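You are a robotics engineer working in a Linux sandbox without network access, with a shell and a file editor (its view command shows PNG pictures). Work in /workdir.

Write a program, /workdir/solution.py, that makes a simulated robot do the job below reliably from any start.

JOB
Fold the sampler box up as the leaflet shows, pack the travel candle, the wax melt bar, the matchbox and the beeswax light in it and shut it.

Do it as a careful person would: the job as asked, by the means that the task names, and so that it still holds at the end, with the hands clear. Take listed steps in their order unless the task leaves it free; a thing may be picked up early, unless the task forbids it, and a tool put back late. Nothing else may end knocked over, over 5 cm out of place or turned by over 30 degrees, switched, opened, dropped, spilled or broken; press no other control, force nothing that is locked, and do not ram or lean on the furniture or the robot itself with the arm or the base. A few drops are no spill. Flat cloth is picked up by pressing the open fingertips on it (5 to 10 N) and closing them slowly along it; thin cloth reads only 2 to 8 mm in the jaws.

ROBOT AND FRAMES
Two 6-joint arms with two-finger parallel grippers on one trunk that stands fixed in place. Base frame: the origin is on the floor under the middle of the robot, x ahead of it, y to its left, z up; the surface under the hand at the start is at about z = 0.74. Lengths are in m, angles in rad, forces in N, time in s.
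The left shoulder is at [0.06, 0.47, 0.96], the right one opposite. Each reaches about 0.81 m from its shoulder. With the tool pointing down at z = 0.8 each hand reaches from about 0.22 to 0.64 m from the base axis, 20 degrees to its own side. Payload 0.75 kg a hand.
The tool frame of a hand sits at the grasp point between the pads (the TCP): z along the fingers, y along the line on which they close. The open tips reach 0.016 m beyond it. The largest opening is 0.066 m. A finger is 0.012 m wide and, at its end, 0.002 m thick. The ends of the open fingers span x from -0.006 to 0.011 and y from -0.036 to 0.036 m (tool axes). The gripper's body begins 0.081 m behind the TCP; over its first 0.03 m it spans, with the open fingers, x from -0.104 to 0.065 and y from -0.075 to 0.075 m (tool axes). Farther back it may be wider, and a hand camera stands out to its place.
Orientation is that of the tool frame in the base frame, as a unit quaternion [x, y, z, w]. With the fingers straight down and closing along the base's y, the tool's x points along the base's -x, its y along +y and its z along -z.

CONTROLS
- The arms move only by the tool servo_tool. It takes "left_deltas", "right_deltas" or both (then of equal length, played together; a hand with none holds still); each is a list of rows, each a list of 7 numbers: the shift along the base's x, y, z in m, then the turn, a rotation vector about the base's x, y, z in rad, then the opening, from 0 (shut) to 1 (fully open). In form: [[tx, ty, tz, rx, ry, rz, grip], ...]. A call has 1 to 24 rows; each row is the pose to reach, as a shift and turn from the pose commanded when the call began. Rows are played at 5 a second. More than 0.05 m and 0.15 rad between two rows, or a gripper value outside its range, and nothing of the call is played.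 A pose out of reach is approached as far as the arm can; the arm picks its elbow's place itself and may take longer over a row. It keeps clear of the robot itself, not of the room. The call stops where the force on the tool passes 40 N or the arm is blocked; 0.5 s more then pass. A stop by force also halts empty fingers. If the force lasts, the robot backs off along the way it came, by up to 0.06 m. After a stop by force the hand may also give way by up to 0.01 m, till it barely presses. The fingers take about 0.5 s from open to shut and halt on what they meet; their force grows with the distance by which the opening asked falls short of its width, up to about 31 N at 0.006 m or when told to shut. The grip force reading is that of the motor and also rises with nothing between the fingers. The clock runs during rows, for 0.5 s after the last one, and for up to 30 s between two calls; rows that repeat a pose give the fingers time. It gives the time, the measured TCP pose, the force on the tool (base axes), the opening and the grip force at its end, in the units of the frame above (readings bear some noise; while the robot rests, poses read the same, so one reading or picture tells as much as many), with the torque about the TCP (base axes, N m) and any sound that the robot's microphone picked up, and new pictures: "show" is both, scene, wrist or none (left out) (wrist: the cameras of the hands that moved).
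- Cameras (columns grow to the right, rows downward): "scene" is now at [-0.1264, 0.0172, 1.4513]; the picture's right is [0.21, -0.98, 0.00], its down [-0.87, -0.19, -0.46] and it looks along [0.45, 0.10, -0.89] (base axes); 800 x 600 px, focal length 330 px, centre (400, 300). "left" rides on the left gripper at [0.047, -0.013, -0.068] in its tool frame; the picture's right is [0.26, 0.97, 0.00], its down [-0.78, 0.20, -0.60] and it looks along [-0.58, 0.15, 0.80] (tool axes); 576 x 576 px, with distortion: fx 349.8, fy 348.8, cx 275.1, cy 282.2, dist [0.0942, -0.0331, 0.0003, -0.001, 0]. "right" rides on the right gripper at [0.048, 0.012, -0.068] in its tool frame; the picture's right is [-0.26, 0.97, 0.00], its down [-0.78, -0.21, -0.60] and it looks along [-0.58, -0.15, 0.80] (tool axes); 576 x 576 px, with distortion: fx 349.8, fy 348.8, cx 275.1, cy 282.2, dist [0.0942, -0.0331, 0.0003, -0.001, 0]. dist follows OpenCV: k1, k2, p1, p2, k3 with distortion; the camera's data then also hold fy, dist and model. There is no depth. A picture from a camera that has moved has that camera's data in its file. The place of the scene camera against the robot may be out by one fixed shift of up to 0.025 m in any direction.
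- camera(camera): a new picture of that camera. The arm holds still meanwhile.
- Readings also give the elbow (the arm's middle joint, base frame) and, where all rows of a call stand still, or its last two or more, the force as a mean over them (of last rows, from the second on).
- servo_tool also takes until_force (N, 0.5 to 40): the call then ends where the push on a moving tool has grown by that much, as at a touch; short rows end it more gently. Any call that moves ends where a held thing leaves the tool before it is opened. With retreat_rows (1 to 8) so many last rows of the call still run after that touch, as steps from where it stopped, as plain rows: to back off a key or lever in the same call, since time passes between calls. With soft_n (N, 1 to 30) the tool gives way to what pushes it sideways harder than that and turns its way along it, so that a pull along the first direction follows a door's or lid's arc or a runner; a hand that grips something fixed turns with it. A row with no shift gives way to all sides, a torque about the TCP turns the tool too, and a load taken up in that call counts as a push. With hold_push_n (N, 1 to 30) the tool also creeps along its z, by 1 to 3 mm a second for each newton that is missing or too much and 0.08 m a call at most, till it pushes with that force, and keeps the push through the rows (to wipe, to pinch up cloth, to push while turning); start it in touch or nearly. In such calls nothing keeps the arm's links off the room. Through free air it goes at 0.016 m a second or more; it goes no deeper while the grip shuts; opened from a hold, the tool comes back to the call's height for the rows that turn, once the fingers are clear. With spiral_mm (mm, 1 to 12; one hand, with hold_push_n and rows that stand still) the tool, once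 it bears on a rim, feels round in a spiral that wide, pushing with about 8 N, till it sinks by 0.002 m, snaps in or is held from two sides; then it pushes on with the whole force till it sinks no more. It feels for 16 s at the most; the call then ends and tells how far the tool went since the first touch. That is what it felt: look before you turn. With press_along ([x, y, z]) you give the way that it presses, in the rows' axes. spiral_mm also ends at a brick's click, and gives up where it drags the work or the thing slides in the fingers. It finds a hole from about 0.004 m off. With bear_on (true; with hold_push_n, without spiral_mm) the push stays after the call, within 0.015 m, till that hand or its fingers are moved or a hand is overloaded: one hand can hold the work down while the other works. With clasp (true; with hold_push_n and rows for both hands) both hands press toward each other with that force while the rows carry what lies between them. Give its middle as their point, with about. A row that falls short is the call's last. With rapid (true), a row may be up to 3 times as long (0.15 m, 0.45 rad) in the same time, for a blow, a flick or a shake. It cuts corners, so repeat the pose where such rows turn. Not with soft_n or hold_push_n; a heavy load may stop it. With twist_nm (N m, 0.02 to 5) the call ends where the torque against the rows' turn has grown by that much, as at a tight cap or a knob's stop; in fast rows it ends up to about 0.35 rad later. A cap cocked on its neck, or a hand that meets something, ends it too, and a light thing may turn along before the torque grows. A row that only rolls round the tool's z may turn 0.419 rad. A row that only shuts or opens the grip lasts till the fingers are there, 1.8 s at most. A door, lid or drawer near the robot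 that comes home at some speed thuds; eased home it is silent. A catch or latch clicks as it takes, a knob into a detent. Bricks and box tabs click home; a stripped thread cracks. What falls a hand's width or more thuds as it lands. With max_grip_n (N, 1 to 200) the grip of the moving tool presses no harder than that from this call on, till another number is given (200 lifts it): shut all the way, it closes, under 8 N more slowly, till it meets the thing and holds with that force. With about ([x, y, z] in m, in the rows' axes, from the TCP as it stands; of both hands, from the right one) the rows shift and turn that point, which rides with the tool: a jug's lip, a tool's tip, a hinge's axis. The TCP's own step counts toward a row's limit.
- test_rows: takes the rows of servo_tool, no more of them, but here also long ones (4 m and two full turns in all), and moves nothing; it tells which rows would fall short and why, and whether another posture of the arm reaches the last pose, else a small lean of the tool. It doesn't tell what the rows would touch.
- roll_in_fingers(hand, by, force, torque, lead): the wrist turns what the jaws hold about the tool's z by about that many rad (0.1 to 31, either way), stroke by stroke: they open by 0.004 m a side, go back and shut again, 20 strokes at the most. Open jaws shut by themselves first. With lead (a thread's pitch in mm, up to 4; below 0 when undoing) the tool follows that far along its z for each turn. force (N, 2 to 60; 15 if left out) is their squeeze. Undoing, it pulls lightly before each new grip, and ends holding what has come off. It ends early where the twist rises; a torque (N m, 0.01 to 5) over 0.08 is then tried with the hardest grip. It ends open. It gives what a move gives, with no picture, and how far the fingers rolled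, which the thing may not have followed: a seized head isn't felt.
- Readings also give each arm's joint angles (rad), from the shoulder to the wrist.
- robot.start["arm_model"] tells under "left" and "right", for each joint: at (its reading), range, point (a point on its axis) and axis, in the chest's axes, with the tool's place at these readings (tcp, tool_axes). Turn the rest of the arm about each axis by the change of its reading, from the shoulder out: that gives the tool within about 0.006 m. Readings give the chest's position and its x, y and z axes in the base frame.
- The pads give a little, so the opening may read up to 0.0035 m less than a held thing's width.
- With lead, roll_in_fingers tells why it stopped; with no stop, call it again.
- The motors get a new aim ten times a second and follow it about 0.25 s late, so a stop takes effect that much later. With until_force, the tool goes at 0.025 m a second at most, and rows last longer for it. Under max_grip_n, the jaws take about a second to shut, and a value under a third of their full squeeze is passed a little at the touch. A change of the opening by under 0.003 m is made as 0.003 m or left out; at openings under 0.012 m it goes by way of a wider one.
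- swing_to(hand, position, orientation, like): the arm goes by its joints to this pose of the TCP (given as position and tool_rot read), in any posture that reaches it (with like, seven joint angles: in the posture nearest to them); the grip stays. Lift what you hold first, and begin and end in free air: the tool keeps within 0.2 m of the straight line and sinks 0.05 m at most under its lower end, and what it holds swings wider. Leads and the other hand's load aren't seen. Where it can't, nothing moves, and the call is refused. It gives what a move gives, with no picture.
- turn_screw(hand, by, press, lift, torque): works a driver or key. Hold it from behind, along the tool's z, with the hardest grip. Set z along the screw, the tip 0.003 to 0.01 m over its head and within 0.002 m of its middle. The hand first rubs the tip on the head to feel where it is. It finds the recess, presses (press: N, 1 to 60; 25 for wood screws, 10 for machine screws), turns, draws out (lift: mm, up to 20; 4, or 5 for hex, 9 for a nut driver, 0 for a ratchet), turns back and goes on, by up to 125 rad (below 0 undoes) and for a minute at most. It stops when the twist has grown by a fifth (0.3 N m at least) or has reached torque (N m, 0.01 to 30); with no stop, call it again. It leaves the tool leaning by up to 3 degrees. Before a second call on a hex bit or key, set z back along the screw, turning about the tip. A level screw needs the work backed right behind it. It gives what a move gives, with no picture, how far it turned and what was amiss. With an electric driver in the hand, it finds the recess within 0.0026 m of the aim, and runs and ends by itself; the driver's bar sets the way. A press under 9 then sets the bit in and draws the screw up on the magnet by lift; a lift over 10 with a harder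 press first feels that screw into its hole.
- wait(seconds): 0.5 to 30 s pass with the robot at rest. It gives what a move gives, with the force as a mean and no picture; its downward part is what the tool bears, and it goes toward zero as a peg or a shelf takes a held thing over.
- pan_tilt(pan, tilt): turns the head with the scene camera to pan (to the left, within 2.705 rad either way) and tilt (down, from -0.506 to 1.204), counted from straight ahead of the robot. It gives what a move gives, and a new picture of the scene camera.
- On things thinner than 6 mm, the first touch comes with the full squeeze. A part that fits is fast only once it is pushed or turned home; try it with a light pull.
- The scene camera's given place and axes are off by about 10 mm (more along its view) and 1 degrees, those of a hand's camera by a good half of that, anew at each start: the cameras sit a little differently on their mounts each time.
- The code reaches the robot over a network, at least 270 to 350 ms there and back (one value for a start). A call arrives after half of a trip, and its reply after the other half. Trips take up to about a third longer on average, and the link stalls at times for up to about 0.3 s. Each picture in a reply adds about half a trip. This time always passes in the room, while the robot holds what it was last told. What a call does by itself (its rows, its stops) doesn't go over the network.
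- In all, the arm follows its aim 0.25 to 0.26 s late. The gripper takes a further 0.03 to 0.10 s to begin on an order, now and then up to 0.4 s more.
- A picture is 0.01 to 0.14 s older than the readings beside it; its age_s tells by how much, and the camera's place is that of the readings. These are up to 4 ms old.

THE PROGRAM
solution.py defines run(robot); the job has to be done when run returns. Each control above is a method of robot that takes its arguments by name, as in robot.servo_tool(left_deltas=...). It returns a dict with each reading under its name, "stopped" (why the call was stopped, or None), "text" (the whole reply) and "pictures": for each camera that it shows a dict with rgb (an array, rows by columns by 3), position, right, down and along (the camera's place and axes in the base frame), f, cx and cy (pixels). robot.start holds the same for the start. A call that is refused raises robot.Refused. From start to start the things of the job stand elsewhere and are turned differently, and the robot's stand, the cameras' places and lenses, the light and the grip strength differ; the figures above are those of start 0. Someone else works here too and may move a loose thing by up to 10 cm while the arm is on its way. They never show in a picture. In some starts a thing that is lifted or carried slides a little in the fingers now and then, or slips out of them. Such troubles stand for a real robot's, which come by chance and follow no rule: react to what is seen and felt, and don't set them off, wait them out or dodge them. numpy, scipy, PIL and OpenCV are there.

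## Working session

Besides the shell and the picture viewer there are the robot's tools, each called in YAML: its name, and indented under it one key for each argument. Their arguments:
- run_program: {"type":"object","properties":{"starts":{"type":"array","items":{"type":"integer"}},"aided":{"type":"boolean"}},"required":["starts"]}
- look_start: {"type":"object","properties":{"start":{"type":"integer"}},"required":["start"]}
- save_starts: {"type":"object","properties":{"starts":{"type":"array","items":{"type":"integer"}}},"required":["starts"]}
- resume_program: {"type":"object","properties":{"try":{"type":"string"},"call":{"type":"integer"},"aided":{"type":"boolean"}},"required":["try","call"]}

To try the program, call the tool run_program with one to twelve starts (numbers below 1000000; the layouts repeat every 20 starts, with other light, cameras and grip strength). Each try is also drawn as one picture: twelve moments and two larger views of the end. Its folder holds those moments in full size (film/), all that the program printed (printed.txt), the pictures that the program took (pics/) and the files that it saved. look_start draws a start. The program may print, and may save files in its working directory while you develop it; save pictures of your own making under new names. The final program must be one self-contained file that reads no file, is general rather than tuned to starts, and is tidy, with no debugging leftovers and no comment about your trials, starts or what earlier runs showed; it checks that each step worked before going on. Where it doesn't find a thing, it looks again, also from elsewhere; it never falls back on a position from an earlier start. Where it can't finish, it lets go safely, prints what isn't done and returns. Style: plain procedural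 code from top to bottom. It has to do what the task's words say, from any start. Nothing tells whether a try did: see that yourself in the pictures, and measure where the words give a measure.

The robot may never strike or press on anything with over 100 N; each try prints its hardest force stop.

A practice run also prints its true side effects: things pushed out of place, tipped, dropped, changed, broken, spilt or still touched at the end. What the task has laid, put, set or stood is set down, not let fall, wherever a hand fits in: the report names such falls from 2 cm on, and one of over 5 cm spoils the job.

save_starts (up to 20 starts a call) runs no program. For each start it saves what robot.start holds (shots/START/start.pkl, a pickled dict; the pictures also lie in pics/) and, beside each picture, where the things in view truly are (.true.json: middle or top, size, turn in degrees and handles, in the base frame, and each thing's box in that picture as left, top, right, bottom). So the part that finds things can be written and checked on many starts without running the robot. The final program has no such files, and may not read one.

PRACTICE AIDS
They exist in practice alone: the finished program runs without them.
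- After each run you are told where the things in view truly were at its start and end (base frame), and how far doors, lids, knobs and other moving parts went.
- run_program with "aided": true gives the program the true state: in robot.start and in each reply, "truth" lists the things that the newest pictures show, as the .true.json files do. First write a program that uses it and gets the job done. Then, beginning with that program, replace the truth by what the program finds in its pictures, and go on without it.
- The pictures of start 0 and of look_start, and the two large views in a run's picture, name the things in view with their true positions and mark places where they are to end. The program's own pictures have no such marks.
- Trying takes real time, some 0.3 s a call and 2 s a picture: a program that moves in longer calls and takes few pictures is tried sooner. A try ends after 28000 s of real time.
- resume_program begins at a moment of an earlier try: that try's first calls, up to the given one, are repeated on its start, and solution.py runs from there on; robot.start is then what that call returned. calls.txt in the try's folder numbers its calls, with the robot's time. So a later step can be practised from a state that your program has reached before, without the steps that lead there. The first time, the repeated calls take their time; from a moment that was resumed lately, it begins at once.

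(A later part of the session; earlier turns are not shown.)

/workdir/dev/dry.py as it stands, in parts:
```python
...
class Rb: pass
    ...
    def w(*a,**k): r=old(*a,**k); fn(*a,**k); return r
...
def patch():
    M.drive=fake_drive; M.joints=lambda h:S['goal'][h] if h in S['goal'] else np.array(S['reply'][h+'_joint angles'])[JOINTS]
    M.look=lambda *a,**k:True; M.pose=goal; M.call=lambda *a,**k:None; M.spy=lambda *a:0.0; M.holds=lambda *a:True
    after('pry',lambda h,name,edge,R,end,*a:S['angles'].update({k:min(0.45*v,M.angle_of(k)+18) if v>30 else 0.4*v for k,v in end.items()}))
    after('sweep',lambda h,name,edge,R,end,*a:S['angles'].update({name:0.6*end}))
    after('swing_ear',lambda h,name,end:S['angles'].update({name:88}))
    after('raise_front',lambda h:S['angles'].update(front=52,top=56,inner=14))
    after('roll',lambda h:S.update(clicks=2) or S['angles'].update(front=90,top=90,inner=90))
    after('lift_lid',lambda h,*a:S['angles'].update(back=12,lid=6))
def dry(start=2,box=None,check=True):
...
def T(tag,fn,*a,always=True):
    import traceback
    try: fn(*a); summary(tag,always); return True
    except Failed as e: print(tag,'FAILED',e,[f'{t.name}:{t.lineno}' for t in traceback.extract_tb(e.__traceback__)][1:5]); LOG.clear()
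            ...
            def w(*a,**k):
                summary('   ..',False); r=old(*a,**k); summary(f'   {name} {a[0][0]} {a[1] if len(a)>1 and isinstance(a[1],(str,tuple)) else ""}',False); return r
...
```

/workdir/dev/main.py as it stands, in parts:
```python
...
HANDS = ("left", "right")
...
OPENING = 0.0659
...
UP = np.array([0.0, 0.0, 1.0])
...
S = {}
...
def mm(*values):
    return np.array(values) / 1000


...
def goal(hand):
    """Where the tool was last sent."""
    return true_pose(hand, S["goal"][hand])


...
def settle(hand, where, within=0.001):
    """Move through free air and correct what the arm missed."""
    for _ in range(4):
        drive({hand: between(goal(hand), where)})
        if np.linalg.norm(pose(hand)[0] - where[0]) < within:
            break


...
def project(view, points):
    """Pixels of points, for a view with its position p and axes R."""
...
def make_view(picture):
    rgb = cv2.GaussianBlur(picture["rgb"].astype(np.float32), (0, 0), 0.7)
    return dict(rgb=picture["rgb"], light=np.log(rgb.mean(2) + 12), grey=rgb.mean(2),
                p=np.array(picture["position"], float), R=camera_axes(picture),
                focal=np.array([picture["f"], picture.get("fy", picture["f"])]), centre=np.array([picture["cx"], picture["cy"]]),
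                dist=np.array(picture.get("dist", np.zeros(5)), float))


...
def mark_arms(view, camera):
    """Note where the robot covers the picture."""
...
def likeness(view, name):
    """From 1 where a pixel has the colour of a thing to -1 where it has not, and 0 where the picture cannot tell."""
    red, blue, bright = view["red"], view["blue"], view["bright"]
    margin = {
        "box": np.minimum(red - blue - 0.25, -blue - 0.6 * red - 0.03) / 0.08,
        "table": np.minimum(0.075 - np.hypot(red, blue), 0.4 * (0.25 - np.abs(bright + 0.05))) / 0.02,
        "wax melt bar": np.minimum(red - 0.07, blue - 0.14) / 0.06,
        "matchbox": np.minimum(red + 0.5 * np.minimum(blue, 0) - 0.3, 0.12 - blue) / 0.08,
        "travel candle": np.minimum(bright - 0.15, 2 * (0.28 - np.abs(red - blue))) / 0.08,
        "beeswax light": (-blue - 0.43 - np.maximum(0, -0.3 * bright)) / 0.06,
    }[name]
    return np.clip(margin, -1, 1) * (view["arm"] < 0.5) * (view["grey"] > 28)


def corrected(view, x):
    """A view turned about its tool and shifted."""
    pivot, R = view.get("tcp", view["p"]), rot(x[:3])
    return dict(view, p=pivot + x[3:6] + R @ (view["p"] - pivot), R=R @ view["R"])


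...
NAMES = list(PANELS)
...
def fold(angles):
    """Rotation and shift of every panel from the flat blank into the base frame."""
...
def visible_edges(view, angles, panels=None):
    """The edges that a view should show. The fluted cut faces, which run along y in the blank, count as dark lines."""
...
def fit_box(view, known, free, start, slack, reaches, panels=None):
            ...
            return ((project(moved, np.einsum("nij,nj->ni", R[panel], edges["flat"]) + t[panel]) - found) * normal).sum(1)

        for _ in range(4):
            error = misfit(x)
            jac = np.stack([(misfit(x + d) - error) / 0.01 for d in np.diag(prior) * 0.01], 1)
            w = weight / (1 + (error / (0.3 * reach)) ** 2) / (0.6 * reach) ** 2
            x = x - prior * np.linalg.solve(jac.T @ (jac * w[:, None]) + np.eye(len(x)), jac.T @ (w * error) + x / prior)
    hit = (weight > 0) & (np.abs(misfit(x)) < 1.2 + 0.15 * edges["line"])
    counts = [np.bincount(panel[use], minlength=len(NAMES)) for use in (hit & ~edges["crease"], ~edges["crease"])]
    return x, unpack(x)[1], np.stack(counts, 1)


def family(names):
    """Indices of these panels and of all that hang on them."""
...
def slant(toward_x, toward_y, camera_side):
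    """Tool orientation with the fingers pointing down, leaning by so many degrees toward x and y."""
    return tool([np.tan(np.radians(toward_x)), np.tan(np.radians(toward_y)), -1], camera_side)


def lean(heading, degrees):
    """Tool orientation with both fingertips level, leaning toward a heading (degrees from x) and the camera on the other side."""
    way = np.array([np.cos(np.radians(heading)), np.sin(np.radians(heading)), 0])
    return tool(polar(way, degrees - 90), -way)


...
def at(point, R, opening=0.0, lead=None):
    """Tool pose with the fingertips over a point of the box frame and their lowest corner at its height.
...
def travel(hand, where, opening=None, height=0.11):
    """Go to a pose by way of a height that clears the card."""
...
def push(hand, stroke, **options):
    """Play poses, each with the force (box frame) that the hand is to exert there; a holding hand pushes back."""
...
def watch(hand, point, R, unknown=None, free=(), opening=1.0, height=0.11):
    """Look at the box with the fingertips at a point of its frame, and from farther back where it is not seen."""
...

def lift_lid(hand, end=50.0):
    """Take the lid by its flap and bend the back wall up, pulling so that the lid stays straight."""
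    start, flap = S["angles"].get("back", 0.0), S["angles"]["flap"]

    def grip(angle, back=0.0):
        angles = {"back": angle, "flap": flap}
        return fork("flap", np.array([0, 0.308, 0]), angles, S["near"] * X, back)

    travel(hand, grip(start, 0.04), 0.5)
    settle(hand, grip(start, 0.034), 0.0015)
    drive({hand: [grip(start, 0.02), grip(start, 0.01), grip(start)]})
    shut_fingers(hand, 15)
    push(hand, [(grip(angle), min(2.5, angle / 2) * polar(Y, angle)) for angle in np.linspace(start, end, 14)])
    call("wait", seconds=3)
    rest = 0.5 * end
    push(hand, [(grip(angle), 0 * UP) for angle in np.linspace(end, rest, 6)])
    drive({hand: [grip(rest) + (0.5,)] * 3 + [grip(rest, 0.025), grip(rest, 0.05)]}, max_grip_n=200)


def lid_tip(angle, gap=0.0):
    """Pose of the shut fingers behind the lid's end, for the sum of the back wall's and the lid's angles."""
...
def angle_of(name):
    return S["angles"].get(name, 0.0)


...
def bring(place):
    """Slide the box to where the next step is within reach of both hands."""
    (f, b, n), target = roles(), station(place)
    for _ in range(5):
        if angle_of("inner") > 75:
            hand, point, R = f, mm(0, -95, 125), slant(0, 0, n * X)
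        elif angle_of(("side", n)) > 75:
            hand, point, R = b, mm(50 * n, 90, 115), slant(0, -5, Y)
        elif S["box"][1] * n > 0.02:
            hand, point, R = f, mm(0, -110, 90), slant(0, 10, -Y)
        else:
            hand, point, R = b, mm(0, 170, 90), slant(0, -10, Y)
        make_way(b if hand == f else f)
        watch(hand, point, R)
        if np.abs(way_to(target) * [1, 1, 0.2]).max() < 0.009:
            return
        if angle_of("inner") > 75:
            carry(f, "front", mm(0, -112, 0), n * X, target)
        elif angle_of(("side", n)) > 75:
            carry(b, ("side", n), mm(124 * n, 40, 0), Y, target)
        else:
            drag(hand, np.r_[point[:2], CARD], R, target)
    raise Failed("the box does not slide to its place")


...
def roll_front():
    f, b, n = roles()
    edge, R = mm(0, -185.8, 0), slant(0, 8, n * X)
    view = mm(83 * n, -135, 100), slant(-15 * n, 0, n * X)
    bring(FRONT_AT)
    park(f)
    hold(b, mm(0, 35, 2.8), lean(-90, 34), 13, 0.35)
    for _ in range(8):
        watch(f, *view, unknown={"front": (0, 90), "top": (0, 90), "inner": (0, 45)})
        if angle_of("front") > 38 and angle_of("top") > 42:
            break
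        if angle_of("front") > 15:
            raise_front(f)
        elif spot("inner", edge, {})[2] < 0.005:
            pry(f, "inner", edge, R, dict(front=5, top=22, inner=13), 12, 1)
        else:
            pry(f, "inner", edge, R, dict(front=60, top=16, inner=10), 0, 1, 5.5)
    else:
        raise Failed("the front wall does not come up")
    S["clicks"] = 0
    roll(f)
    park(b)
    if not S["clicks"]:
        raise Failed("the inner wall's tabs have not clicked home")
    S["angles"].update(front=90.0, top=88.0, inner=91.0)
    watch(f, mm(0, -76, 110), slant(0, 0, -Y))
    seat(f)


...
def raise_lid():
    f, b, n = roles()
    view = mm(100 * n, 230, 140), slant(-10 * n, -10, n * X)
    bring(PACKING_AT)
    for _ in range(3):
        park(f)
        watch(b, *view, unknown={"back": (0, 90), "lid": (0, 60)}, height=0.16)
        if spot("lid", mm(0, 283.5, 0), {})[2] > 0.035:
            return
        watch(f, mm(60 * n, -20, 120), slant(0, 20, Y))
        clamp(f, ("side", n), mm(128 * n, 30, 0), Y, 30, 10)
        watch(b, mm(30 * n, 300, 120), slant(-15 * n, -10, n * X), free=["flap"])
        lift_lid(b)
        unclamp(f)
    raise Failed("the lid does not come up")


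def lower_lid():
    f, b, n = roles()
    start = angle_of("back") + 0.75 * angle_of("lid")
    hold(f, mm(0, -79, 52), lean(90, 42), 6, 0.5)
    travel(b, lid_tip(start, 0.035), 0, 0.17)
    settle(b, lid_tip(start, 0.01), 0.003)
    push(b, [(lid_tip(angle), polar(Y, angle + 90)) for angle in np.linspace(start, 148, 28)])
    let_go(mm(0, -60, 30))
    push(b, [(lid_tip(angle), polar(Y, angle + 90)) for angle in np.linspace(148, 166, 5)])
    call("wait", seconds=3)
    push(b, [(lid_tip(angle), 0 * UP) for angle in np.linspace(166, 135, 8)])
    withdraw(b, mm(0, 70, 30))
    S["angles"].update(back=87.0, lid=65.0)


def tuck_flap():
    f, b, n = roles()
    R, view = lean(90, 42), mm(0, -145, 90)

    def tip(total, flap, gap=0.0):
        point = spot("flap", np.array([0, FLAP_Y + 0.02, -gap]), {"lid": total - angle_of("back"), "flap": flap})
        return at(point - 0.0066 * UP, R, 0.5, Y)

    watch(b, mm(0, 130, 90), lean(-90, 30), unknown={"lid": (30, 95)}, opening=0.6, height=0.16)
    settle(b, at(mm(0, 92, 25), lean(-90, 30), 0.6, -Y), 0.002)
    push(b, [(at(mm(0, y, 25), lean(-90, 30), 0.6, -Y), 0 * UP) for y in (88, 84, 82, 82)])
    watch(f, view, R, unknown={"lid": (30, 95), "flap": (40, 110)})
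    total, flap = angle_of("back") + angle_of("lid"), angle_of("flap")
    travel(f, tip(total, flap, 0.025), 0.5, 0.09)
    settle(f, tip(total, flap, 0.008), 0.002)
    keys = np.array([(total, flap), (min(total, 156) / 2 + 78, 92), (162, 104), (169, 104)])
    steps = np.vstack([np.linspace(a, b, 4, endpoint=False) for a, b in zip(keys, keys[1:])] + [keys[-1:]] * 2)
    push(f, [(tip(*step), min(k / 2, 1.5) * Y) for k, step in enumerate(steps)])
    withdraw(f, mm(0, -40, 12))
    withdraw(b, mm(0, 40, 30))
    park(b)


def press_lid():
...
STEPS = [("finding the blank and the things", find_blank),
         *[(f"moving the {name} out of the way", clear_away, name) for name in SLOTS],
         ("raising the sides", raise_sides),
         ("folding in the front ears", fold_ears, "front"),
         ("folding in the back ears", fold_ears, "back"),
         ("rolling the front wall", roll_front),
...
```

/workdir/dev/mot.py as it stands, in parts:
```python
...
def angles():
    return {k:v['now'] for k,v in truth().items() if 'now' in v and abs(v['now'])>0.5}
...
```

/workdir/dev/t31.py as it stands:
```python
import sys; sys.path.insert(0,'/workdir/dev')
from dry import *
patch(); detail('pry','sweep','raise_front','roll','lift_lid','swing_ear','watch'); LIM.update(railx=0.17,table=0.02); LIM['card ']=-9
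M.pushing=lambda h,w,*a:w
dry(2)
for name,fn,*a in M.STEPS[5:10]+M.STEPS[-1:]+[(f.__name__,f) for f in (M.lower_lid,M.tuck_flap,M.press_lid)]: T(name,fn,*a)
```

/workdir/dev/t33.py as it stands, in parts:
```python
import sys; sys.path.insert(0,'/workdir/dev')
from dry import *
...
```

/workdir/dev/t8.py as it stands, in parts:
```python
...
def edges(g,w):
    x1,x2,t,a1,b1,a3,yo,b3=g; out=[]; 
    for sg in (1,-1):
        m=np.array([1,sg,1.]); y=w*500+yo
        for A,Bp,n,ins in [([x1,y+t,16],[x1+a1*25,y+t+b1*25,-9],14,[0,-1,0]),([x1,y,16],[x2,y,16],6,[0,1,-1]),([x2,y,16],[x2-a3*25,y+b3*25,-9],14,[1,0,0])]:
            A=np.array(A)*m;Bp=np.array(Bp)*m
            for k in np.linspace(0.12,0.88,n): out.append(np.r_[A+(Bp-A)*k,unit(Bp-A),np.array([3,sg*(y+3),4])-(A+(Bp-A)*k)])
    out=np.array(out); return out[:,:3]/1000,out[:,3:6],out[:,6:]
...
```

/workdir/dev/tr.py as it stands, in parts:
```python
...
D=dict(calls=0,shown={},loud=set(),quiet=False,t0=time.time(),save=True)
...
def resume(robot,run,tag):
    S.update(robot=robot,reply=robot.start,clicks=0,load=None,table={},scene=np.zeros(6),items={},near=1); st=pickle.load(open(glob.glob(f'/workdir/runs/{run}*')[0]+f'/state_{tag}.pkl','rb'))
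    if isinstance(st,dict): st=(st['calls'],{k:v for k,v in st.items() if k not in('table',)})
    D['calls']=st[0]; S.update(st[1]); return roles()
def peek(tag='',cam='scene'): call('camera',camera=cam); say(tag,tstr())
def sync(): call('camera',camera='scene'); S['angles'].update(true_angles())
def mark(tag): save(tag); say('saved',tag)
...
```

View /workdir/pics/m.png

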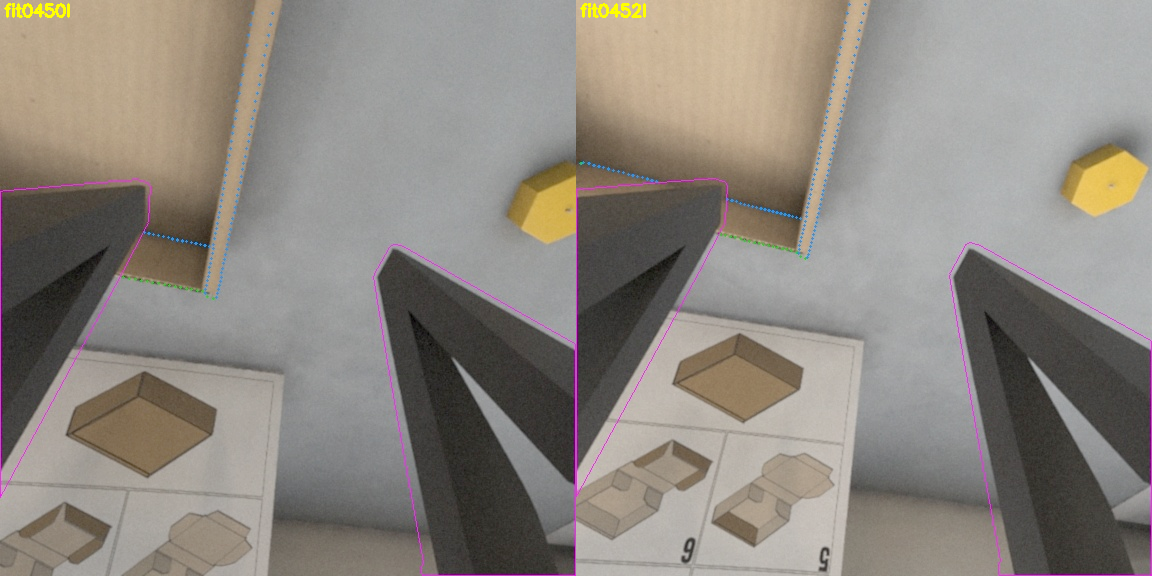

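```bash
cd /workdir; cat >> dev/dry.py <<'E'
def short(n): return n if isinstance(n,str) else n[0].replace('front ','f').replace('back ','b')+('+' if n[1]>0 else '-')
def synth(hand,where=None):
    for h in HANDS: S['reply'][h+'_width']=S['grip'][h]*OPENING
    p,R=goal(hand); gp,gR=S['given'][hand]
    v=make_view(S['robot'].start['pictures'][hand]); v.update(p=p+R@gp,R=R@gR,tcp=p); mark_arms(v,hand); return v
def quality(v,angles,names,target=None):
    e=visible_edges(v,angles); prior=np.r_[0.01,0.01,0.04,0.01,0.01,0.004,[10.0]*len(names)]
    def f(x):
        R,t=fold({**angles,**{n:angles.get(n,0)+d for n,d in zip(names,x[6:])}})
        return (project(corrected(v,x),np.einsum('nij,nj->ni',R[e['panel']],e['flat'])+t[e['panel']])*e['normal']).sum(1)
    x=np.zeros(len(prior)); J=np.stack([(f(x+d)-f(x))/0.01 for d in np.diag(prior)*0.01],1); w=np.where(e['crease'],0.2,1)/4.0**2
    sd=np.sqrt(np.diag(np.linalg.inv(J.T@(J*w[:,None])+np.eye(len(x)))))*prior
    cut=[(np.isin(e['panel'],family([n]))&~e['crease']).sum() for n in names]
    return (~e['crease']).sum(),e['crease'].sum(),sd,cut
def qlook(hand,unknown=None,free=(),first=False):
    names=list(unknown or {})+list(free); c,k,sd,cut=quality(synth(hand),S['angles'],names)
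    f=sys._getframe(1)
    while f.f_code.co_name in('watch','hold','w'): f=f.f_back
    s=f"{f.f_code.co_name}:{f.f_lineno} {hand[0]} cut={c} crease={k} yaw={sd[2]*57.3:.1f} xyz={(sd[3:6]*1000).round(1)} "+' '.join(f"{short(n)}@{M.angle_of(n):.0f}:{a:.1f}[{m}]" for n,a,m in zip(names,sd[6:],cut))
    if s!=S.get('lastq'): print(s)
    S['lastq']=s; return True
E
cat > dev/t34.py <<'E'
import sys; sys.path.insert(0,'/workdir/dev')
from dry import *
patch(); M.look=qlook
dry(int(sys.argv[1]),check=False)
for name,fn,*a in M.STEPS[5:]+[(f.__name__,f) for f in (M.lower_lid,M.tuck_flap,M.press_lid)]:
    if fn is M.pack and a[0] in('matchbox','travel candle'): continue
    fn(*a)
E
OMP_NUM_THREADS=1 python3 dev/t34.py 0
```

```text
bring:1432 l cut=443 crease=0 yaw=0.1 xyz=[0.6 0.3 0.3] 
raise_sides:1472 r cut=226 crease=0 yaw=0.4 xyz=[1.8 1.2 1. ] 
crease:1447 l cut=252 crease=0 yaw=0.1 xyz=[0.9 0.8 1.6] side-@0:2.2[122]
crease:1447 l cut=253 crease=0 yaw=0.1 xyz=[0.9 0.6 1. ] side-@18:2.0[124]
crease:1447 l cut=229 crease=106 yaw=0.1 xyz=[1.  0.7 1.3] side-@36:1.4[125]
raise_sides:1478 l cut=224 crease=75 yaw=0.2 xyz=[1.  1.7 0.6] 
crease:1447 r cut=237 crease=38 yaw=0.1 xyz=[0.6 1.9 1.1] side+@0:2.3[132]
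crease:1447 r cut=239 crease=38 yaw=0.1 xyz=[0.6 1.6 1.3] side+@18:1.5[134]
crease:1447 r cut=225 crease=144 yaw=0.1 xyz=[0.6 1.7 1.6] side+@36:0.9[136]
bend:1459 r cut=178 crease=90 yaw=0.2 xyz=[0.7 0.8 1.9] side+@86:0.7[106]
raise_sides:1484 r cut=219 crease=136 yaw=0.2 xyz=[1.  1.1 0.8] 
crease:1447 l cut=229 crease=106 yaw=0.1 xyz=[1.  0.7 1.3] side-@36:1.4[125]
bend:1459 l cut=211 crease=54 yaw=0.1 xyz=[1.  1.  2.2] side-@86:0.7[79]
bring:1432 r cut=341 crease=156 yaw=0.1 xyz=[0.6 1.2 0.8] 
fold_ears:1499 r cut=395 crease=161 yaw=0.1 xyz=[0.8 0.5 0.5] 
fold_ears:1500 l cut=438 crease=139 yaw=0.1 xyz=[0.8 0.3 0.5] fear+@0:0.6[44] fear-@0:0.7[42] side+@86:0.6[103] side-@86:0.6[134]
fold_ears:1505 l cut=421 crease=139 yaw=0.1 xyz=[0.8 0.3 0.5] fear+@88:0.9[28] side+@86:0.7[87] side-@86:0.6[134]
fold_ears:1505 l cut=417 crease=121 yaw=0.1 xyz=[0.7 0.3 0.5] fear-@88:0.8[46] side+@86:0.7[87] side-@86:0.6[138]
bring:1432 r cut=332 crease=214 yaw=0.1 xyz=[0.6 1.1 0.7] 
fold_ears:1499 l cut=444 crease=85 yaw=0.1 xyz=[0.5 0.2 0.3] 
fold_ears:1500 r cut=353 crease=207 yaw=0.1 xyz=[0.9 0.4 0.9] bear+@0:0.9[40] bear-@0:0.9[39] side+@86:0.6[99] side-@86:0.6[132]
fold_ears:1505 r cut=355 crease=207 yaw=0.1 xyz=[0.8 0.5 0.6] bear+@88:0.9[26] side+@86:0.7[85] side-@86:0.6[132]
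fold_ears:1505 r cut=375 crease=188 yaw=0.1 xyz=[0.8 0.5 0.7] bear-@88:0.9[43] side+@86:0.7[85] side-@86:0.6[136]
bring:1432 r cut=409 crease=217 yaw=0.1 xyz=[0.6 0.3 0.6] 
roll_front:1519 r cut=196 crease=184 yaw=0.4 xyz=[1.2 1.1 0.4] 
roll_front:1521 l cut=246 crease=63 yaw=0.2 xyz=[0.4 0.8 0.9] front@0:1.5[122] top@0:6.6[90] inner@0:6.7[86]
roll_front:1521 l cut=246 crease=63 yaw=0.2 xyz=[0.4 0.7 0.8] front@2:1.4[122] top@9:6.5[90] inner@5:6.7[86]
roll_front:1521 l cut=246 crease=63 yaw=0.2 xyz=[0.4 0.7 0.7] front@20:1.2[122] top@6:6.4[90] inner@4:6.5[86]
roll_front:1521 l cut=123 crease=127 yaw=0.2 xyz=[0.5 0.9 0.9] front@52:0.7[86] top@56:5.1[70] inner@14:5.6[66]
roll_front:1538 l cut=340 crease=372 yaw=0.1 xyz=[0.5 0.2 0.4] 
bring:1432 l cut=21 crease=113 yaw=0.6 xyz=[3.2 1.  3.3] 
fold_wings:1547 r cut=234 crease=217 yaw=0.2 xyz=[1.2 1.3 0.8] 
crease:1447 l cut=123 crease=0 yaw=0.3 xyz=[0.7 1.2 1.7] wing+@0:2.5[59]
crease:1447 l cut=122 crease=0 yaw=0.3 xyz=[0.8 1.3 1.6] wing+@18:2.0[59]
crease:1447 l cut=122 crease=97 yaw=0.3 xyz=[0.7 1.6 1.7] wing+@36:1.2[59]
bend:1459 l cut=110 crease=51 yaw=0.3 xyz=[0.7 2.6 2. ] wing+@94:1.2[59]
fold_wings:1555 l cut=120 crease=100 yaw=0.2 xyz=[0.6 1.2 0.5] 
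crease:1447 r cut=242 crease=56 yaw=0.2 xyz=[1.  0.8 1.1] flap@0:1.8[71]
crease:1447 r cut=242 crease=56 yaw=0.2 xyz=[1. 1. 1.] flap@18:1.5[71]
crease:1447 r cut=242 crease=152 yaw=0.2 xyz=[1.  0.8 0.8] flap@32:0.8[71]
bend:1459 r cut=223 crease=102 yaw=0.2 xyz=[0.9 0.8 0.9] flap@67:1.2[52]
crease:1447 r cut=180 crease=168 yaw=0.2 xyz=[0.9 0.7 1.3] wing-@0:1.8[59]
crease:1447 r cut=180 crease=168 yaw=0.2 xyz=[0.9 0.7 1.2] wing-@18:1.8[59]
crease:1447 r cut=180 crease=265 yaw=0.2 xyz=[0.9 0.7 1.2] wing-@36:1.4[59]
bend:1459 r cut=161 crease=188 yaw=0.2 xyz=[0.9 0.9 1.5] wing-@90:0.9[40]
bring:1432 l cut=21 crease=113 yaw=0.6 xyz=[3.2 1.  3.3] 
pack:1583 r cut=78 crease=91 yaw=0.2 xyz=[0.5 0.5 0.5] 
bring:1432 l cut=21 crease=113 yaw=0.6 xyz=[3.2 1.  3.3] 
pack:1583 l cut=32 crease=135 yaw=0.5 xyz=[1.2 1.  1. ] 
bring:1432 l cut=21 crease=113 yaw=0.6 xyz=[3.2 1.  3.3] 
raise_lid:1597 r cut=249 crease=283 yaw=0.2 xyz=[0.5 1.4 1.2] back@0:1.2[200] lid@0:1.5[178]
raise_lid:1600 l cut=93 crease=219 yaw=0.2 xyz=[0.9 1.3 1.1] 
raise_lid:1602 r cut=107 crease=167 yaw=0.3 xyz=[2.1 1.2 1.8] flap@67:1.0[56]
raise_lid:1597 r cut=254 crease=283 yaw=0.2 xyz=[0.5 1.3 1.1] back@12:0.9[205] lid@6:1.2[184]
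lower_lid:1611 l cut=302 crease=427 yaw=0.2 xyz=[1.  0.4 0.4] 
tuck_flap:1631 r cut=42 crease=217 yaw=0.7 xyz=[1.8 0.8 0.6] lid@65:0.8[0]
tuck_flap:1634 l cut=235 crease=483 yaw=0.3 xyz=[0.9 0.4 0.4] lid@65:0.3[87] flap@67:2.1[41]
```

```bash
cd /workdir; python3 - <<'E'
src=open('dev/main.py').read()
def sub(a,b,cnt=1):
    global src
    assert src.count(a)==cnt,(a,src.count(a))
    src=src.replace(a,b)
sub('''    counts = [np.bincount(panel[use], minlength=len(NAMES)) for use in (hit & ~edges["crease"], ~edges["crease"])]
''','''    counts = [np.bincount(panel, use * np.where(edges["crease"], 0.3, 1.0), len(NAMES)) for use in (hit, hit | ~edges["crease"])]
''')
sub('mm(0, -95, 125), slant(0, 0, n * X)','mm(75 * n, -70, 135), slant(0, 0, n * X)')
sub('''unknown={"front": (0, 90), "top": (0, 90), "inner": (0, 45)})
        if angle_of("front") > 38 and angle_of("top") > 42:''','''unknown={"front": (0, 90), "top": (0, 130)}, free=["inner"])
        if angle_of("front") > 38 and angle_of("top") + angle_of("inner") > 52:''')
sub('''    watch(b, mm(0, 130, 90), lean(-90, 30), unknown={"lid": (30, 95)}, opening=0.6, height=0.16)
    settle(b, at(mm(0, 92, 25), lean(-90, 30), 0.6, -Y), 0.002)
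    push(b, [(at(mm(0, y, 25), lean(-90, 30), 0.6, -Y), 0 * UP) for y in (88, 84, 82, 82)])
''','''    travel(b, at(mm(0, 110, 25), lean(-90, 30), 0.6, -Y), 0.6)
    push(b, [(at(mm(0, y, 25), lean(-90, 30), 0.6, -Y), 0 * UP) for y in (100, 92, 86, 82, 80, 80)])
''')
open('dev/main.py','w').write(src)
E
OMP_NUM_THREADS=1 python3 dev/t34.py 0 | grep 'bring:14.. l'|tail -1;  OMP_NUM_THREADS=1 python3 dev/t34.py 1 | grep 'bring:14.. r'|tail -1
```

```text
bring:1432 l cut=113 crease=219 yaw=0.3 xyz=[0.6 1.  1.7] 
bring:1432 r cut=143 crease=209 yaw=0.2 xyz=[0.5 0.9 1.2] 
```

resume_program:
  try: "070_start2"
  call: 447
  aided: true

```text
start 2: the program ran to its end; ended at 1432 s after 218 calls; force stops 0; side effects: none; picture: runs/083_start2/film.png
truly, at the start (base frame, m): sampler box middle [0.409, 0.002, 0.741], turned -174.0 degrees; travel candle middle [0.472, -0.392, 0.75], turned -117.0 degrees; sampler box inside top [0.409, 0.0, 0.743], turned -174.0 degrees; wax melt bar middle [0.298, -0.356, 0.749], turned -61.0 degrees; matchbox middle [0.671, -0.171, 0.748], turned 128.0 degrees; beeswax light middle [0.515, 0.232, 0.749], turned 166.0 degrees; sampler box right side middle [0.299, -0.009, 0.741], turned to 0.0 degrees (shut 90.0, open 0.0); sampler box front wall middle [0.398, 0.108, 0.741], turned to -0.0 degrees (shut 90.0, open 0.0); sampler box right front ear middle [0.288, 0.098, 0.741], turned to -0.0 degrees (shut 90.0, open 0.0); sampler box right lid wing middle [0.33, -0.218, 0.741], turned to 0.0 degrees (shut 90.0, open 0.0); sampler box wall top middle [0.396, 0.135, 0.741], turned to -0.0 degrees (shut 90.0, open 0.0); sampler box lid middle [0.43, -0.204, 0.741], turned to 0.0 degrees (shut 90.0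, open 0.0); sampler box inner wall middle [0.393, 0.163, 0.741], turned to 0.0 degrees (shut 90.0, open 0.0); sampler box right back ear middle [0.31, -0.114, 0.741], turned to 0.0 degrees (shut 90.0, open 0.0); sampler box back wall middle [0.42, -0.104, 0.741], turned to -0.0 degrees (shut 90.0, open 0.0); sampler box lid flap middle [0.44, -0.3, 0.741], turned to 0.0 degrees (shut 90.0, open 0.0)
truly, at the end (base frame, m): sampler box middle [0.391, 0.016, 0.741], turned 177.0 degrees; travel candle middle [0.472, -0.392, 0.75], turned -117.0 degrees; sampler box inside top [0.391, 0.014, 0.743], turned 177.0 degrees; wax melt bar middle [0.361, -0.439, 0.749], turned -84.0 degrees; matchbox middle [0.671, -0.171, 0.748], turned 128.0 degrees; beeswax light middle [0.419, 0.42, 0.749], turned 166.0 degrees; sampler box lid flap middle [0.377, -0.262, 0.813], turned to 68.3 degrees (shut 90.0, open 0.0); sampler box wall top middle [0.394, 0.094, 0.791], turned to 86.9 degrees (shut 90.0, open 0.0); sampler box inner wall middle [0.394, 0.09, 0.767], turned to 92.2 degrees (shut 90.0, open 0.0); sampler box front wall middle [0.395, 0.097, 0.766], turned to 89.4 degrees (shut 90.0, open 0.0); sampler box right front ear middle [0.337, 0.097, 0.766], turned to 89.6 degrees (shut 90.0, open 0.0); sampler box left front ear middle [0.451, 0.091, 0.766], turned to 89.6 degrees (shut 90.0, open 0.0); sampler box left lid wing middle [0.463, -0.189, 0.79], turned to 89.0 degrees (shut 90.0, open 0.0); sampler box right side middle [0.304, 0.02, 0.766], turned to 89.5 degrees (shut 90.0, open 0.0); sampler box left side middle [0.477, 0.012, 0.766], turned to 90.8 degrees (shut 90.0, open 0.0); sampler box lid middle [0.381, -0.188, 0.771], turned to 7.3 degrees (shut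 90.0, open 0.0)
truly, parts that move: sampler box right side turns from 90 (shut) to 0 (open) degrees: 0 at the start, 0 to 90.5 on the way, 89.5 at the end; sampler box front wall turns from 90 (shut) to 0 (open) degrees: -0 at the start, -0 to 89.5 on the way, 89.4 at the end; sampler box right front ear turns from 90 (shut) to 0 (open) degrees: -0 at the start, -0 to 89.6 on the way, 89.6 at the end; sampler box right lid wing turns from 90 (shut) to 0 (open) degrees: 0 at the start, 0 to 165.1 on the way, 96.1 at the end; sampler box wall top turns from 90 (shut) to 0 (open) degrees: -0 at the start, -0 to 87.7 on the way, 86.9 at the end; sampler box lid turns from 90 (shut) to 0 (open) degrees: 0 at the start, -0.1 to 26.8 on the way, 7.3 at the end; sampler box inner wall turns from 90 (shut) to 0 (open) degrees: 0 at the start, 0 to 92.9 on the way, 92.2 at the end; sampler box right back ear turns from 90 (shut) to 0 (open) degrees: 0 at the start, 0 to 98.8 on the way, 80.8 at the end
0 -0) d=(-0 0 0) wing+=95/96  
#502 look l 0.92 r=(-0 0 1) d=(-1 2 1)   
#509 look r 0.95 r=(0 -0 -0) d=(3 -3 1) flap=1/0  
#519 look r 0.96 r=(-0 0 -2) d=(-5 -5 2) flap=32/32 T: box=(405 141 1 -180) 
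#527 look r 0.96 r=(0 -0 0) d=(-0 -1 -0) flap=63/65  
#529 look r 0.84 r=(-0 -0 -0) d=(-2 2 3) wing-=4/0  
#539 look r 0.83 r=(-0 -0 0) d=(1 1 4) wing-=7/3  
#549 look r 0.82 r=(0 0 0) d=(1 1 2) wing-=33/32  
#557 look r 0.81 r=(-0 -0 -0) d=(-3 -1 1) wing-=92/89  
#561 saved a
#563 look l 0.93 r=(1 0 1) d=(-1 -4 1)   
#571 look l 0.92 r=(0 0 1) d=(1 -5 -0)  T: box=(389 2 1 179) 
#574 look r 0.84 r=(-0 1 -1) d=(1 4 -2) back=1/-0 lid=0/0  
#577 look l 0.87 r=(-0 -0 0) d=(-4 -3 -2)   
#586 look r 0.90 r=(0 0 -1) d=(1 5 -0) flap=66/65 T: box=(390 2 2 179) tilt=1 
#601 look r 0.85 r=(-0 -1 1) d=(5 -3 -2) back=11/10 lid=8/8  
#601 saved b
#603 look l 0.82 r=(-0 0 0) d=(-2 -2 -3)   
#612 lower_lid r tip=(1 230 80) miss=(1 -1 -2) F=(0 1 -3) w=0 T:flap=68 box=(393 3 2 176) tilt=1
#614 lower_lid r tip=(-1 186 132) miss=(-1 -0 -2) F=(-0 0 -4) w=0 T: box=(393 3 2 176) tilt=1
#616 lower_lid r tip=(1 136 161) miss=(0 1 -3) F=(4 2 1) w=0 T: box=(393 3 2 176) tilt=1
#618 lower_lid r tip=(2 79 170) miss=(0 -1 -4) F=(4 4 1) w=0 T: box=(393 3 2 176) tilt=1
#620 lower_lid r tip=(3 41 163) miss=(2 0 -3) F=(4 4 1) w=0 T: box=(393 3 2 176) tilt=1
#622 lower_lid r tip=(5 13 143) miss=(3 -0 -2) F=(4 5 1) w=0 T: box=(393 3 2 176) tilt=1
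#624 lower_lid r tip=(2 -8 111) miss=(1 0 -2) F=(4 5 1) w=0 T: box=(393 3 2 176) tilt=1
#627 lower_lid r tip=(2 -17 86) miss=(1 -0 -1) F=(4 6 1) w=0 
#629 lower_lid r tip=(2 -20 78) miss=(1 -2 -1) F=(4 6 2) w=0 
#632 lower_lid r tip=(3 -12 102) miss=(3 0 -4) F=(-6 -6 -3) w=0 
#634 lower_lid r tip=(1 6 132) miss=(1 -0 -4) F=(-6 -5 -3) w=0 
#636 lowered 
#636 saved c
#639 tuck_flap r tip=(18 85 26) miss=(-2 -1 -2) F=(5 5 2) w=40 T:bear+=88
#641 tuck_flap r tip=(18 82 25) miss=(-1 -2 -2) F=(4 5 1) w=40 T:bear+=91
#643 look l 0.90 r=(0 1 1) d=(-6 2 2) lid=96/7 flap=54  
#647 tuck_flap l tip=(16 -72 74) miss=(-2 -0 -2) F=(1 -1 -3) w=33 T:bear+=98 box=(391 -1 0 178)
#649 tuck_flap l tip=(18 -64 76) miss=(0 0 -4) F=(-0 0 2) w=33 
#651 tuck_flap l tip=(18 -65 59) miss=(-0 1 -3) F=(-0 1 2) w=33 
#653 tuck_flap l tip=(19 -66 54) miss=(0 1 -3) F=(0 -0 2) w=33 
#657 tucked T:bear+=81 box=(391 16 0 177)
#657 saved d
#660 press_lid l tip=(1 -51 67) miss=(0 5 5) F=(-1 1 3) w=40 
#662 press_lid l tip=(5 -56 45) miss=(1 5 2) F=(-1 1 1) w=40 
#665 pressed 
#665 saved z
```

```bash
cd /workdir; head -20 runs/083*/printed.txt | cut -c1-150; ls runs/083*/pics | tail -26 | tr '\n' ' '; python3 - <<'E'
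import cv2,glob,numpy as np
fs=sorted(glob.glob('runs/083*/pics/*.png'))[-22:-13]
fs=[sorted(glob.glob('runs/083*/fit*'))[-3]]+fs[:5]
cv2.imwrite('pics/m.png',np.vstack([np.hstack([cv2.resize(cv2.imread(f),(420,420)) for f in fs[r:r+3]]) for r in (0,3)]))
E
```

```text
#450 look l 0.97 r=(1 1 1) d=(-2 -7 4)  T:front=89 top=87 inner=92 side+=90 fear+=90 bear+=80 side-=92 fear-=90 bear-=85 box=(417 151 1 179) 
#460 look l 0.96 r=(0 0 1) d=(-2 -8 1)  T: box=(407 139 1 179) 
#463 look r 0.89 r=(-1 -0 -0) d=(1 4 4)   
#468 look l 0.93 r=(-1 -0 0) d=(-1 -2 0) wing+=0/0  
#478 look l 0.96 r=(-0 -0 1) d=(-2 1 -0) wing+=11/12 T: box=(411 135 0 179) 
#488 look l 0.95 r=(-0 0 0) d=(-0 2 0) wing+=36/37  
#496 look l 0.83 r=(0 -0 -0) d=(-0 0 0) wing+=95/96  
#502 look l 0.92 r=(-0 0 1) d=(-1 2 1)   
#509 look r 0.95 r=(0 -0 -0) d=(3 -3 1) flap=1/0  
#519 look r 0.96 r=(-0 0 -2) d=(-5 -5 2) flap=32/32 T: box=(405 141 1 -180) 
#527 look r 0.96 r=(0 -0 0) d=(-0 -1 -0) flap=63/65  
#529 look r 0.84 r=(-0 -0 -0) d=(-2 2 3) wing-=4/0  
#539 look r 0.83 r=(-0 -0 0) d=(1 1 4) wing-=7/3  
#549 look r 0.82 r=(0 0 0) d=(1 1 2) wing-=33/32  
#557 look r 0.81 r=(-0 -0 -0) d=(-3 -1 1) wing-=92/89  
#561 saved a
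#563 look l 0.93 r=(1 0 1) d=(-1 -4 1)   
#571 look l 0.92 r=(0 0 1) d=(1 -5 -0)  T: box=(389 2 1 179) 
#574 look r 0.84 r=(-0 1 -1) d=(1 4 -2) back=1/-0 lid=0/0  
#577 look l 0.87 r=(-0 -0 0) d=(-4 -3 -2)   
702_right.json 702_right.png 705_scene.json 705_scene.png 708_right.json 708_right.png 710_right.json 710_right.png 712_left.json 712_left.png 716_left.json 716_left.png 718_left.json 718_left.png 720_left.json 720_left.png 722_left.json 722_left.png 726_scene.json 726_scene.png 729_left.json 729_left.png 731_left.json 731_left.png 734_scene.json 734_scene.png 
```

View /workdir/pics/m.png

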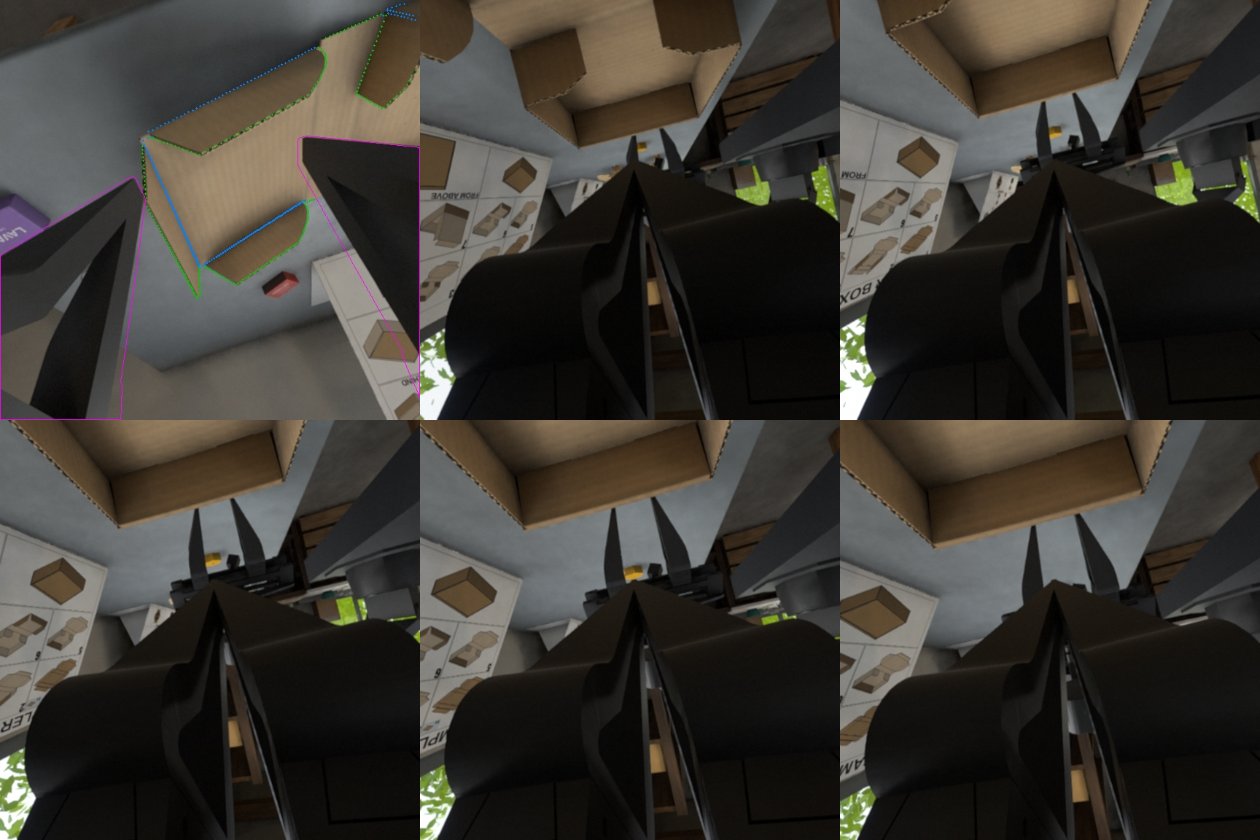

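```bash
cd /workdir; ls runs/083*/pics/*.png | tail -28 | head -8 | tr '\n' ' '; grep -n '^67[2-9]\|^68[0-2]' runs/083*/calls.txt | cut -c1-170; ls runs/083*/film; python3 - <<'E'
import cv2,glob,numpy as np
fs=sorted(glob.glob('runs/083*/pics/*.png'))[-26:-22]
print(fs)
cv2.imwrite('pics/m.png',np.hstack([(255*(cv2.resize(cv2.imread(f),(400,400))/255.)**0.7).astype(np.uint8) for f in fs]))
E
```

```text
runs/083_start2/pics/641_right.png runs/083_start2/pics/644_left.png runs/083_start2/pics/653_right.png runs/083_start2/pics/669_right.png runs/083_start2/pics/671_left.png runs/083_start2/pics/680_right.png runs/083_start2/pics/682_right.png runs/083_start2/pics/684_right.png 00_1014s.png
01_1014s.png
02_1015s.png
03_1070s.png
04_1126s.png
05_1187s.png
06_1319s.png
07_1389s.png
08_1390s.png
09_1419s.png
10_1432s.png
11_1432s.png
['runs/083_start2/pics/653_right.png', 'runs/083_start2/pics/669_right.png', 'runs/083_start2/pics/671_left.png', 'runs/083_start2/pics/680_right.png']
```

View /workdir/pics/m.png

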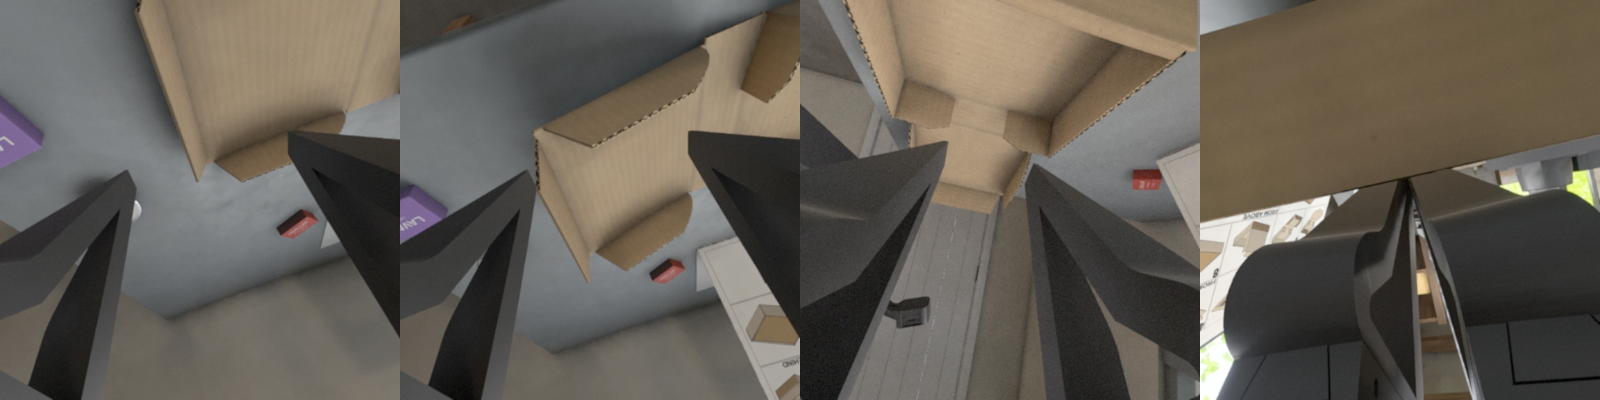

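```bash
cd /workdir; python3 - <<'E'
src=open('dev/main.py').read()
def sub(a,b,cnt=1):
    global src
    assert src.count(a)==cnt,(a,src.count(a))
    src=src.replace(a,b)
sub('def lift_lid(hand, end=50.0):','def lift_lid(hand, end=66.0):')
sub('travel(b, lid_tip(start, 0.035), 0, 0.17)','travel(b, lid_tip(start, 0.06), 0, 0.19)')
sub('''unknown={"back": (0, 90), "lid": (0, 60)}, height=0.16)''','''unknown={"back": (0, 90), "lid": (0, 60)}, height=0.19)''')
sub('view = mm(100 * n, 230, 140), slant(-10 * n, -10, n * X)','view = mm(115 * n, 220, 175), slant(-15 * n, -10, n * X)')
open('dev/main.py','w').write(src)
E
sed -i 's/back=12,lid=6/back=22,lid=10/' dev/dry.py; sed -i 's/M.STEPS\[5:10\]+M.STEPS\[-1:\]/M.STEPS[9:10]+M.STEPS[-1:]/; s/^dry(2)/dry(2); S["angles"]={("side",1):90,("side",-1):90,**{(e+" ear",s):85 for e in("front","back") for s in(1,-1)},"front":90,"top":90,"inner":90}; S["box"]=station(WINGS_AT)/' dev/t31.py; OMP_NUM_THREADS=1 python3 dev/t31.py | tail -8;  OMP_NUM_THREADS=1 python3 dev/t34.py 0 | grep raise_lid
cat > solution.py <<'E'
import sys; sys.path.insert(0,'/workdir/dev')
from tr import *
@guarded
def run(robot):
    f,b,n=resume(robot,'083','a'); sync()
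    M.raise_lid(); mark('b')
    D.update(loud={'lower_lid','tuck_flap','press_lid'},chunk=7,camera='scene')
    M.lower_lid(); peek('lowered'); mark('c'); D.update(chunk=3,camera='left')
    M.tuck_flap(); peek('tucked'); mark('d')
    M.press_lid(); peek('pressed')
E
```

```text
   watch l  | hands=15(rail/d405 0/7 travel:883)
   pry l ('wing', 1) | hands=15(rail/d405 3/4 push:911)
   watch l  | hands=15(rail/d405 0/7 travel:883)
folding the lid's wings and flap | 
raising the lid | 
lower_lid | 
tuck_flap | 
press_lid | 
raise_lid:1597 r cut=273 crease=320 yaw=0.2 xyz=[0.7 1.5 1.1] back@0:1.4[215] lid@0:1.7[189]
raise_lid:1600 l cut=93 crease=219 yaw=0.2 xyz=[0.9 1.3 1.1] 
raise_lid:1602 r cut=107 crease=167 yaw=0.3 xyz=[2.1 1.2 1.8] flap@67:1.0[56]
raise_lid:1597 r cut=258 crease=269 yaw=0.2 xyz=[0.6 1.4 1.1] back@22:0.9[200] lid@10:1.1[175]
```

resume_program:
  try: "083_start2"
  call: 114
  aided: true

```text
start 2: the program ran to its end; ended at 208 s after 5 calls; force stops 0; side effects: none; picture: runs/084_start2/film.png
truly, at the start (base frame, m): sampler box middle [0.409, 0.002, 0.741], turned -174.0 degrees; travel candle middle [0.472, -0.392, 0.75], turned -117.0 degrees; sampler box inside top [0.409, 0.0, 0.743], turned -174.0 degrees; wax melt bar middle [0.298, -0.356, 0.749], turned -61.0 degrees; matchbox middle [0.671, -0.171, 0.748], turned 128.0 degrees; beeswax light middle [0.515, 0.232, 0.749], turned 166.0 degrees; sampler box right side middle [0.299, -0.009, 0.741], turned to 0.0 degrees (shut 90.0, open 0.0); sampler box front wall middle [0.398, 0.108, 0.741], turned to -0.0 degrees (shut 90.0, open 0.0); sampler box right front ear middle [0.288, 0.098, 0.741], turned to -0.0 degrees (shut 90.0, open 0.0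); sampler box right lid wing middle [0.33, -0.218, 0.741], turned to 0.0 degrees (shut 90.0, open 0.0); sampler box wall top middle [0.396, 0.135, 0.741], turned to -0.0 degrees (shut 90.0, open 0.0); sampler box lid middle [0.43, -0.204, 0.741], turned to 0.0 degrees (shut 90.0, open 0.0); sampler box inner wall middle [0.393, 0.163, 0.741], turned to 0.0 degrees (shut 90.0, open 0.0); sampler box right back ear middle [0.31, -0.114, 0.741], turned to 0.0 degrees (shut 90.0, open 0.0); sampler box back wall middle [0.42, -0.104, 0.741], turned to -0.0 degrees (shut 90.0, open 0.0); sampler box lid flap middle [0.44, -0.3, 0.741], turned to 0.0 degrees (shut 90.0, open 0.0)
truly, at the end (base frame, m): sampler box middle [0.415, 0.075, 0.742], turned 180.0 degrees; travel candle middle [0.472, -0.392, 0.75], turned -117.0 degrees; sampler box inside top [0.415, 0.074, 0.743], turned 180.0 degrees; wax melt bar middle [0.298, -0.356, 0.749], turned -61.0 degrees; beeswax light middle [0.419, 0.42, 0.749], turned 166.0 degrees; sampler box right side middle [0.323, 0.075, 0.766], turned to 76.8 degrees (shut 90.0, open 0.0); sampler box right back ear middle [0.322, -0.03, 0.765], turned to -1.2 degrees (shut 90.0, open 0.0); sampler box inner wall middle [0.415, 0.237, 0.742], turned to 0.2 degrees (shut 90.0, open 0.0); sampler box wall top middle [0.415, 0.21, 0.742], turned to -0.0 degrees (shut 90.0, open 0.0); sampler box back wall middle [0.415, -0.031, 0.741], turned to 0.1 degrees (shut 90.0, open 0.0); sampler box front wall middle [0.415, 0.182, 0.742], turned to -0.2 degrees (shut 90.0, open 0.0); sampler box right front ear middle [0.322, 0.183, 0.765], turned to -1.1 degrees (shut 90.0, open 0.0); sampler box left front ear middle [0.526, 0.183, 0.742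], turned to 0.2 degrees (shut 90.0, open 0.0); sampler box left side middle [0.526, 0.075, 0.742], turned to 0.1 degrees (shut 90.0, open 0.0); sampler box right lid wing middle [0.314, -0.135, 0.742], turned to 0.2 degrees (shut 90.0, open 0.0); sampler box left back ear middle [0.526, -0.03, 0.742], turned to 0.1 degrees (shut 90.0, open 0.0)
truly, parts that move: sampler box right side turns from 90 (shut) to 0 (open) degrees: 0 at the start, 0 to 135.5 on the way, 76.8 at the end; sampler box front wall turns from 90 (shut) to 0 (open) degrees: -0 at the start, -0.2 to 0.1 on the way, -0.2 at the end; sampler box right front ear turns from 90 (shut) to 0 (open) degrees: -0 at the start, -2.1 to 0.1 on the way, -1.1 at the end; sampler box right lid wing turns from 90 (shut) to 0 (open) degrees: 0 at the start, 0 to 0.2 on the way, 0.2 at the end; sampler box wall top turns from 90 (shut) to 0 (open) degrees: -0 at the start, -0 to -0 on the way, -0 at the end; sampler box lid turns from 90 (shut) to 0 (open) degrees: 0 at the start, -0.2 to 0 on the way, 0 at the end; sampler box inner wall turns from 90 (shut) to 0 (open) degrees: 0 at the start, 0 to 0.2 on the way, 0.2 at the end; sampler box right back ear turns from 90 (shut) to 0 (open) degrees: 0 at the start, -2.1 to 0.1 on the way, -1.2 at the end
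#564 look r 0.17 FAILED r=(0 -0 -1) d=(3 14 6)  T:side+=77 box=(415 75 1 180) 
#564 find_box 0.13 (414 129 -173) 
#564 look r 0.33 FAILED r=(1 -0 3) d=(0 14 7)   
#566 look r 0.19 FAILED r=(-0 1 1) d=(8 8 -21)   
#566 find_box 0.39 (414 77 -180) 
#566 look r 0.90 r=(0 1 -0) d=(-0 1 -4)   
ERR Failed('the box has moved') ['run:6', 'raise_lid:1594', 'bring:1432', 'watch:889']
#566 saved z
```

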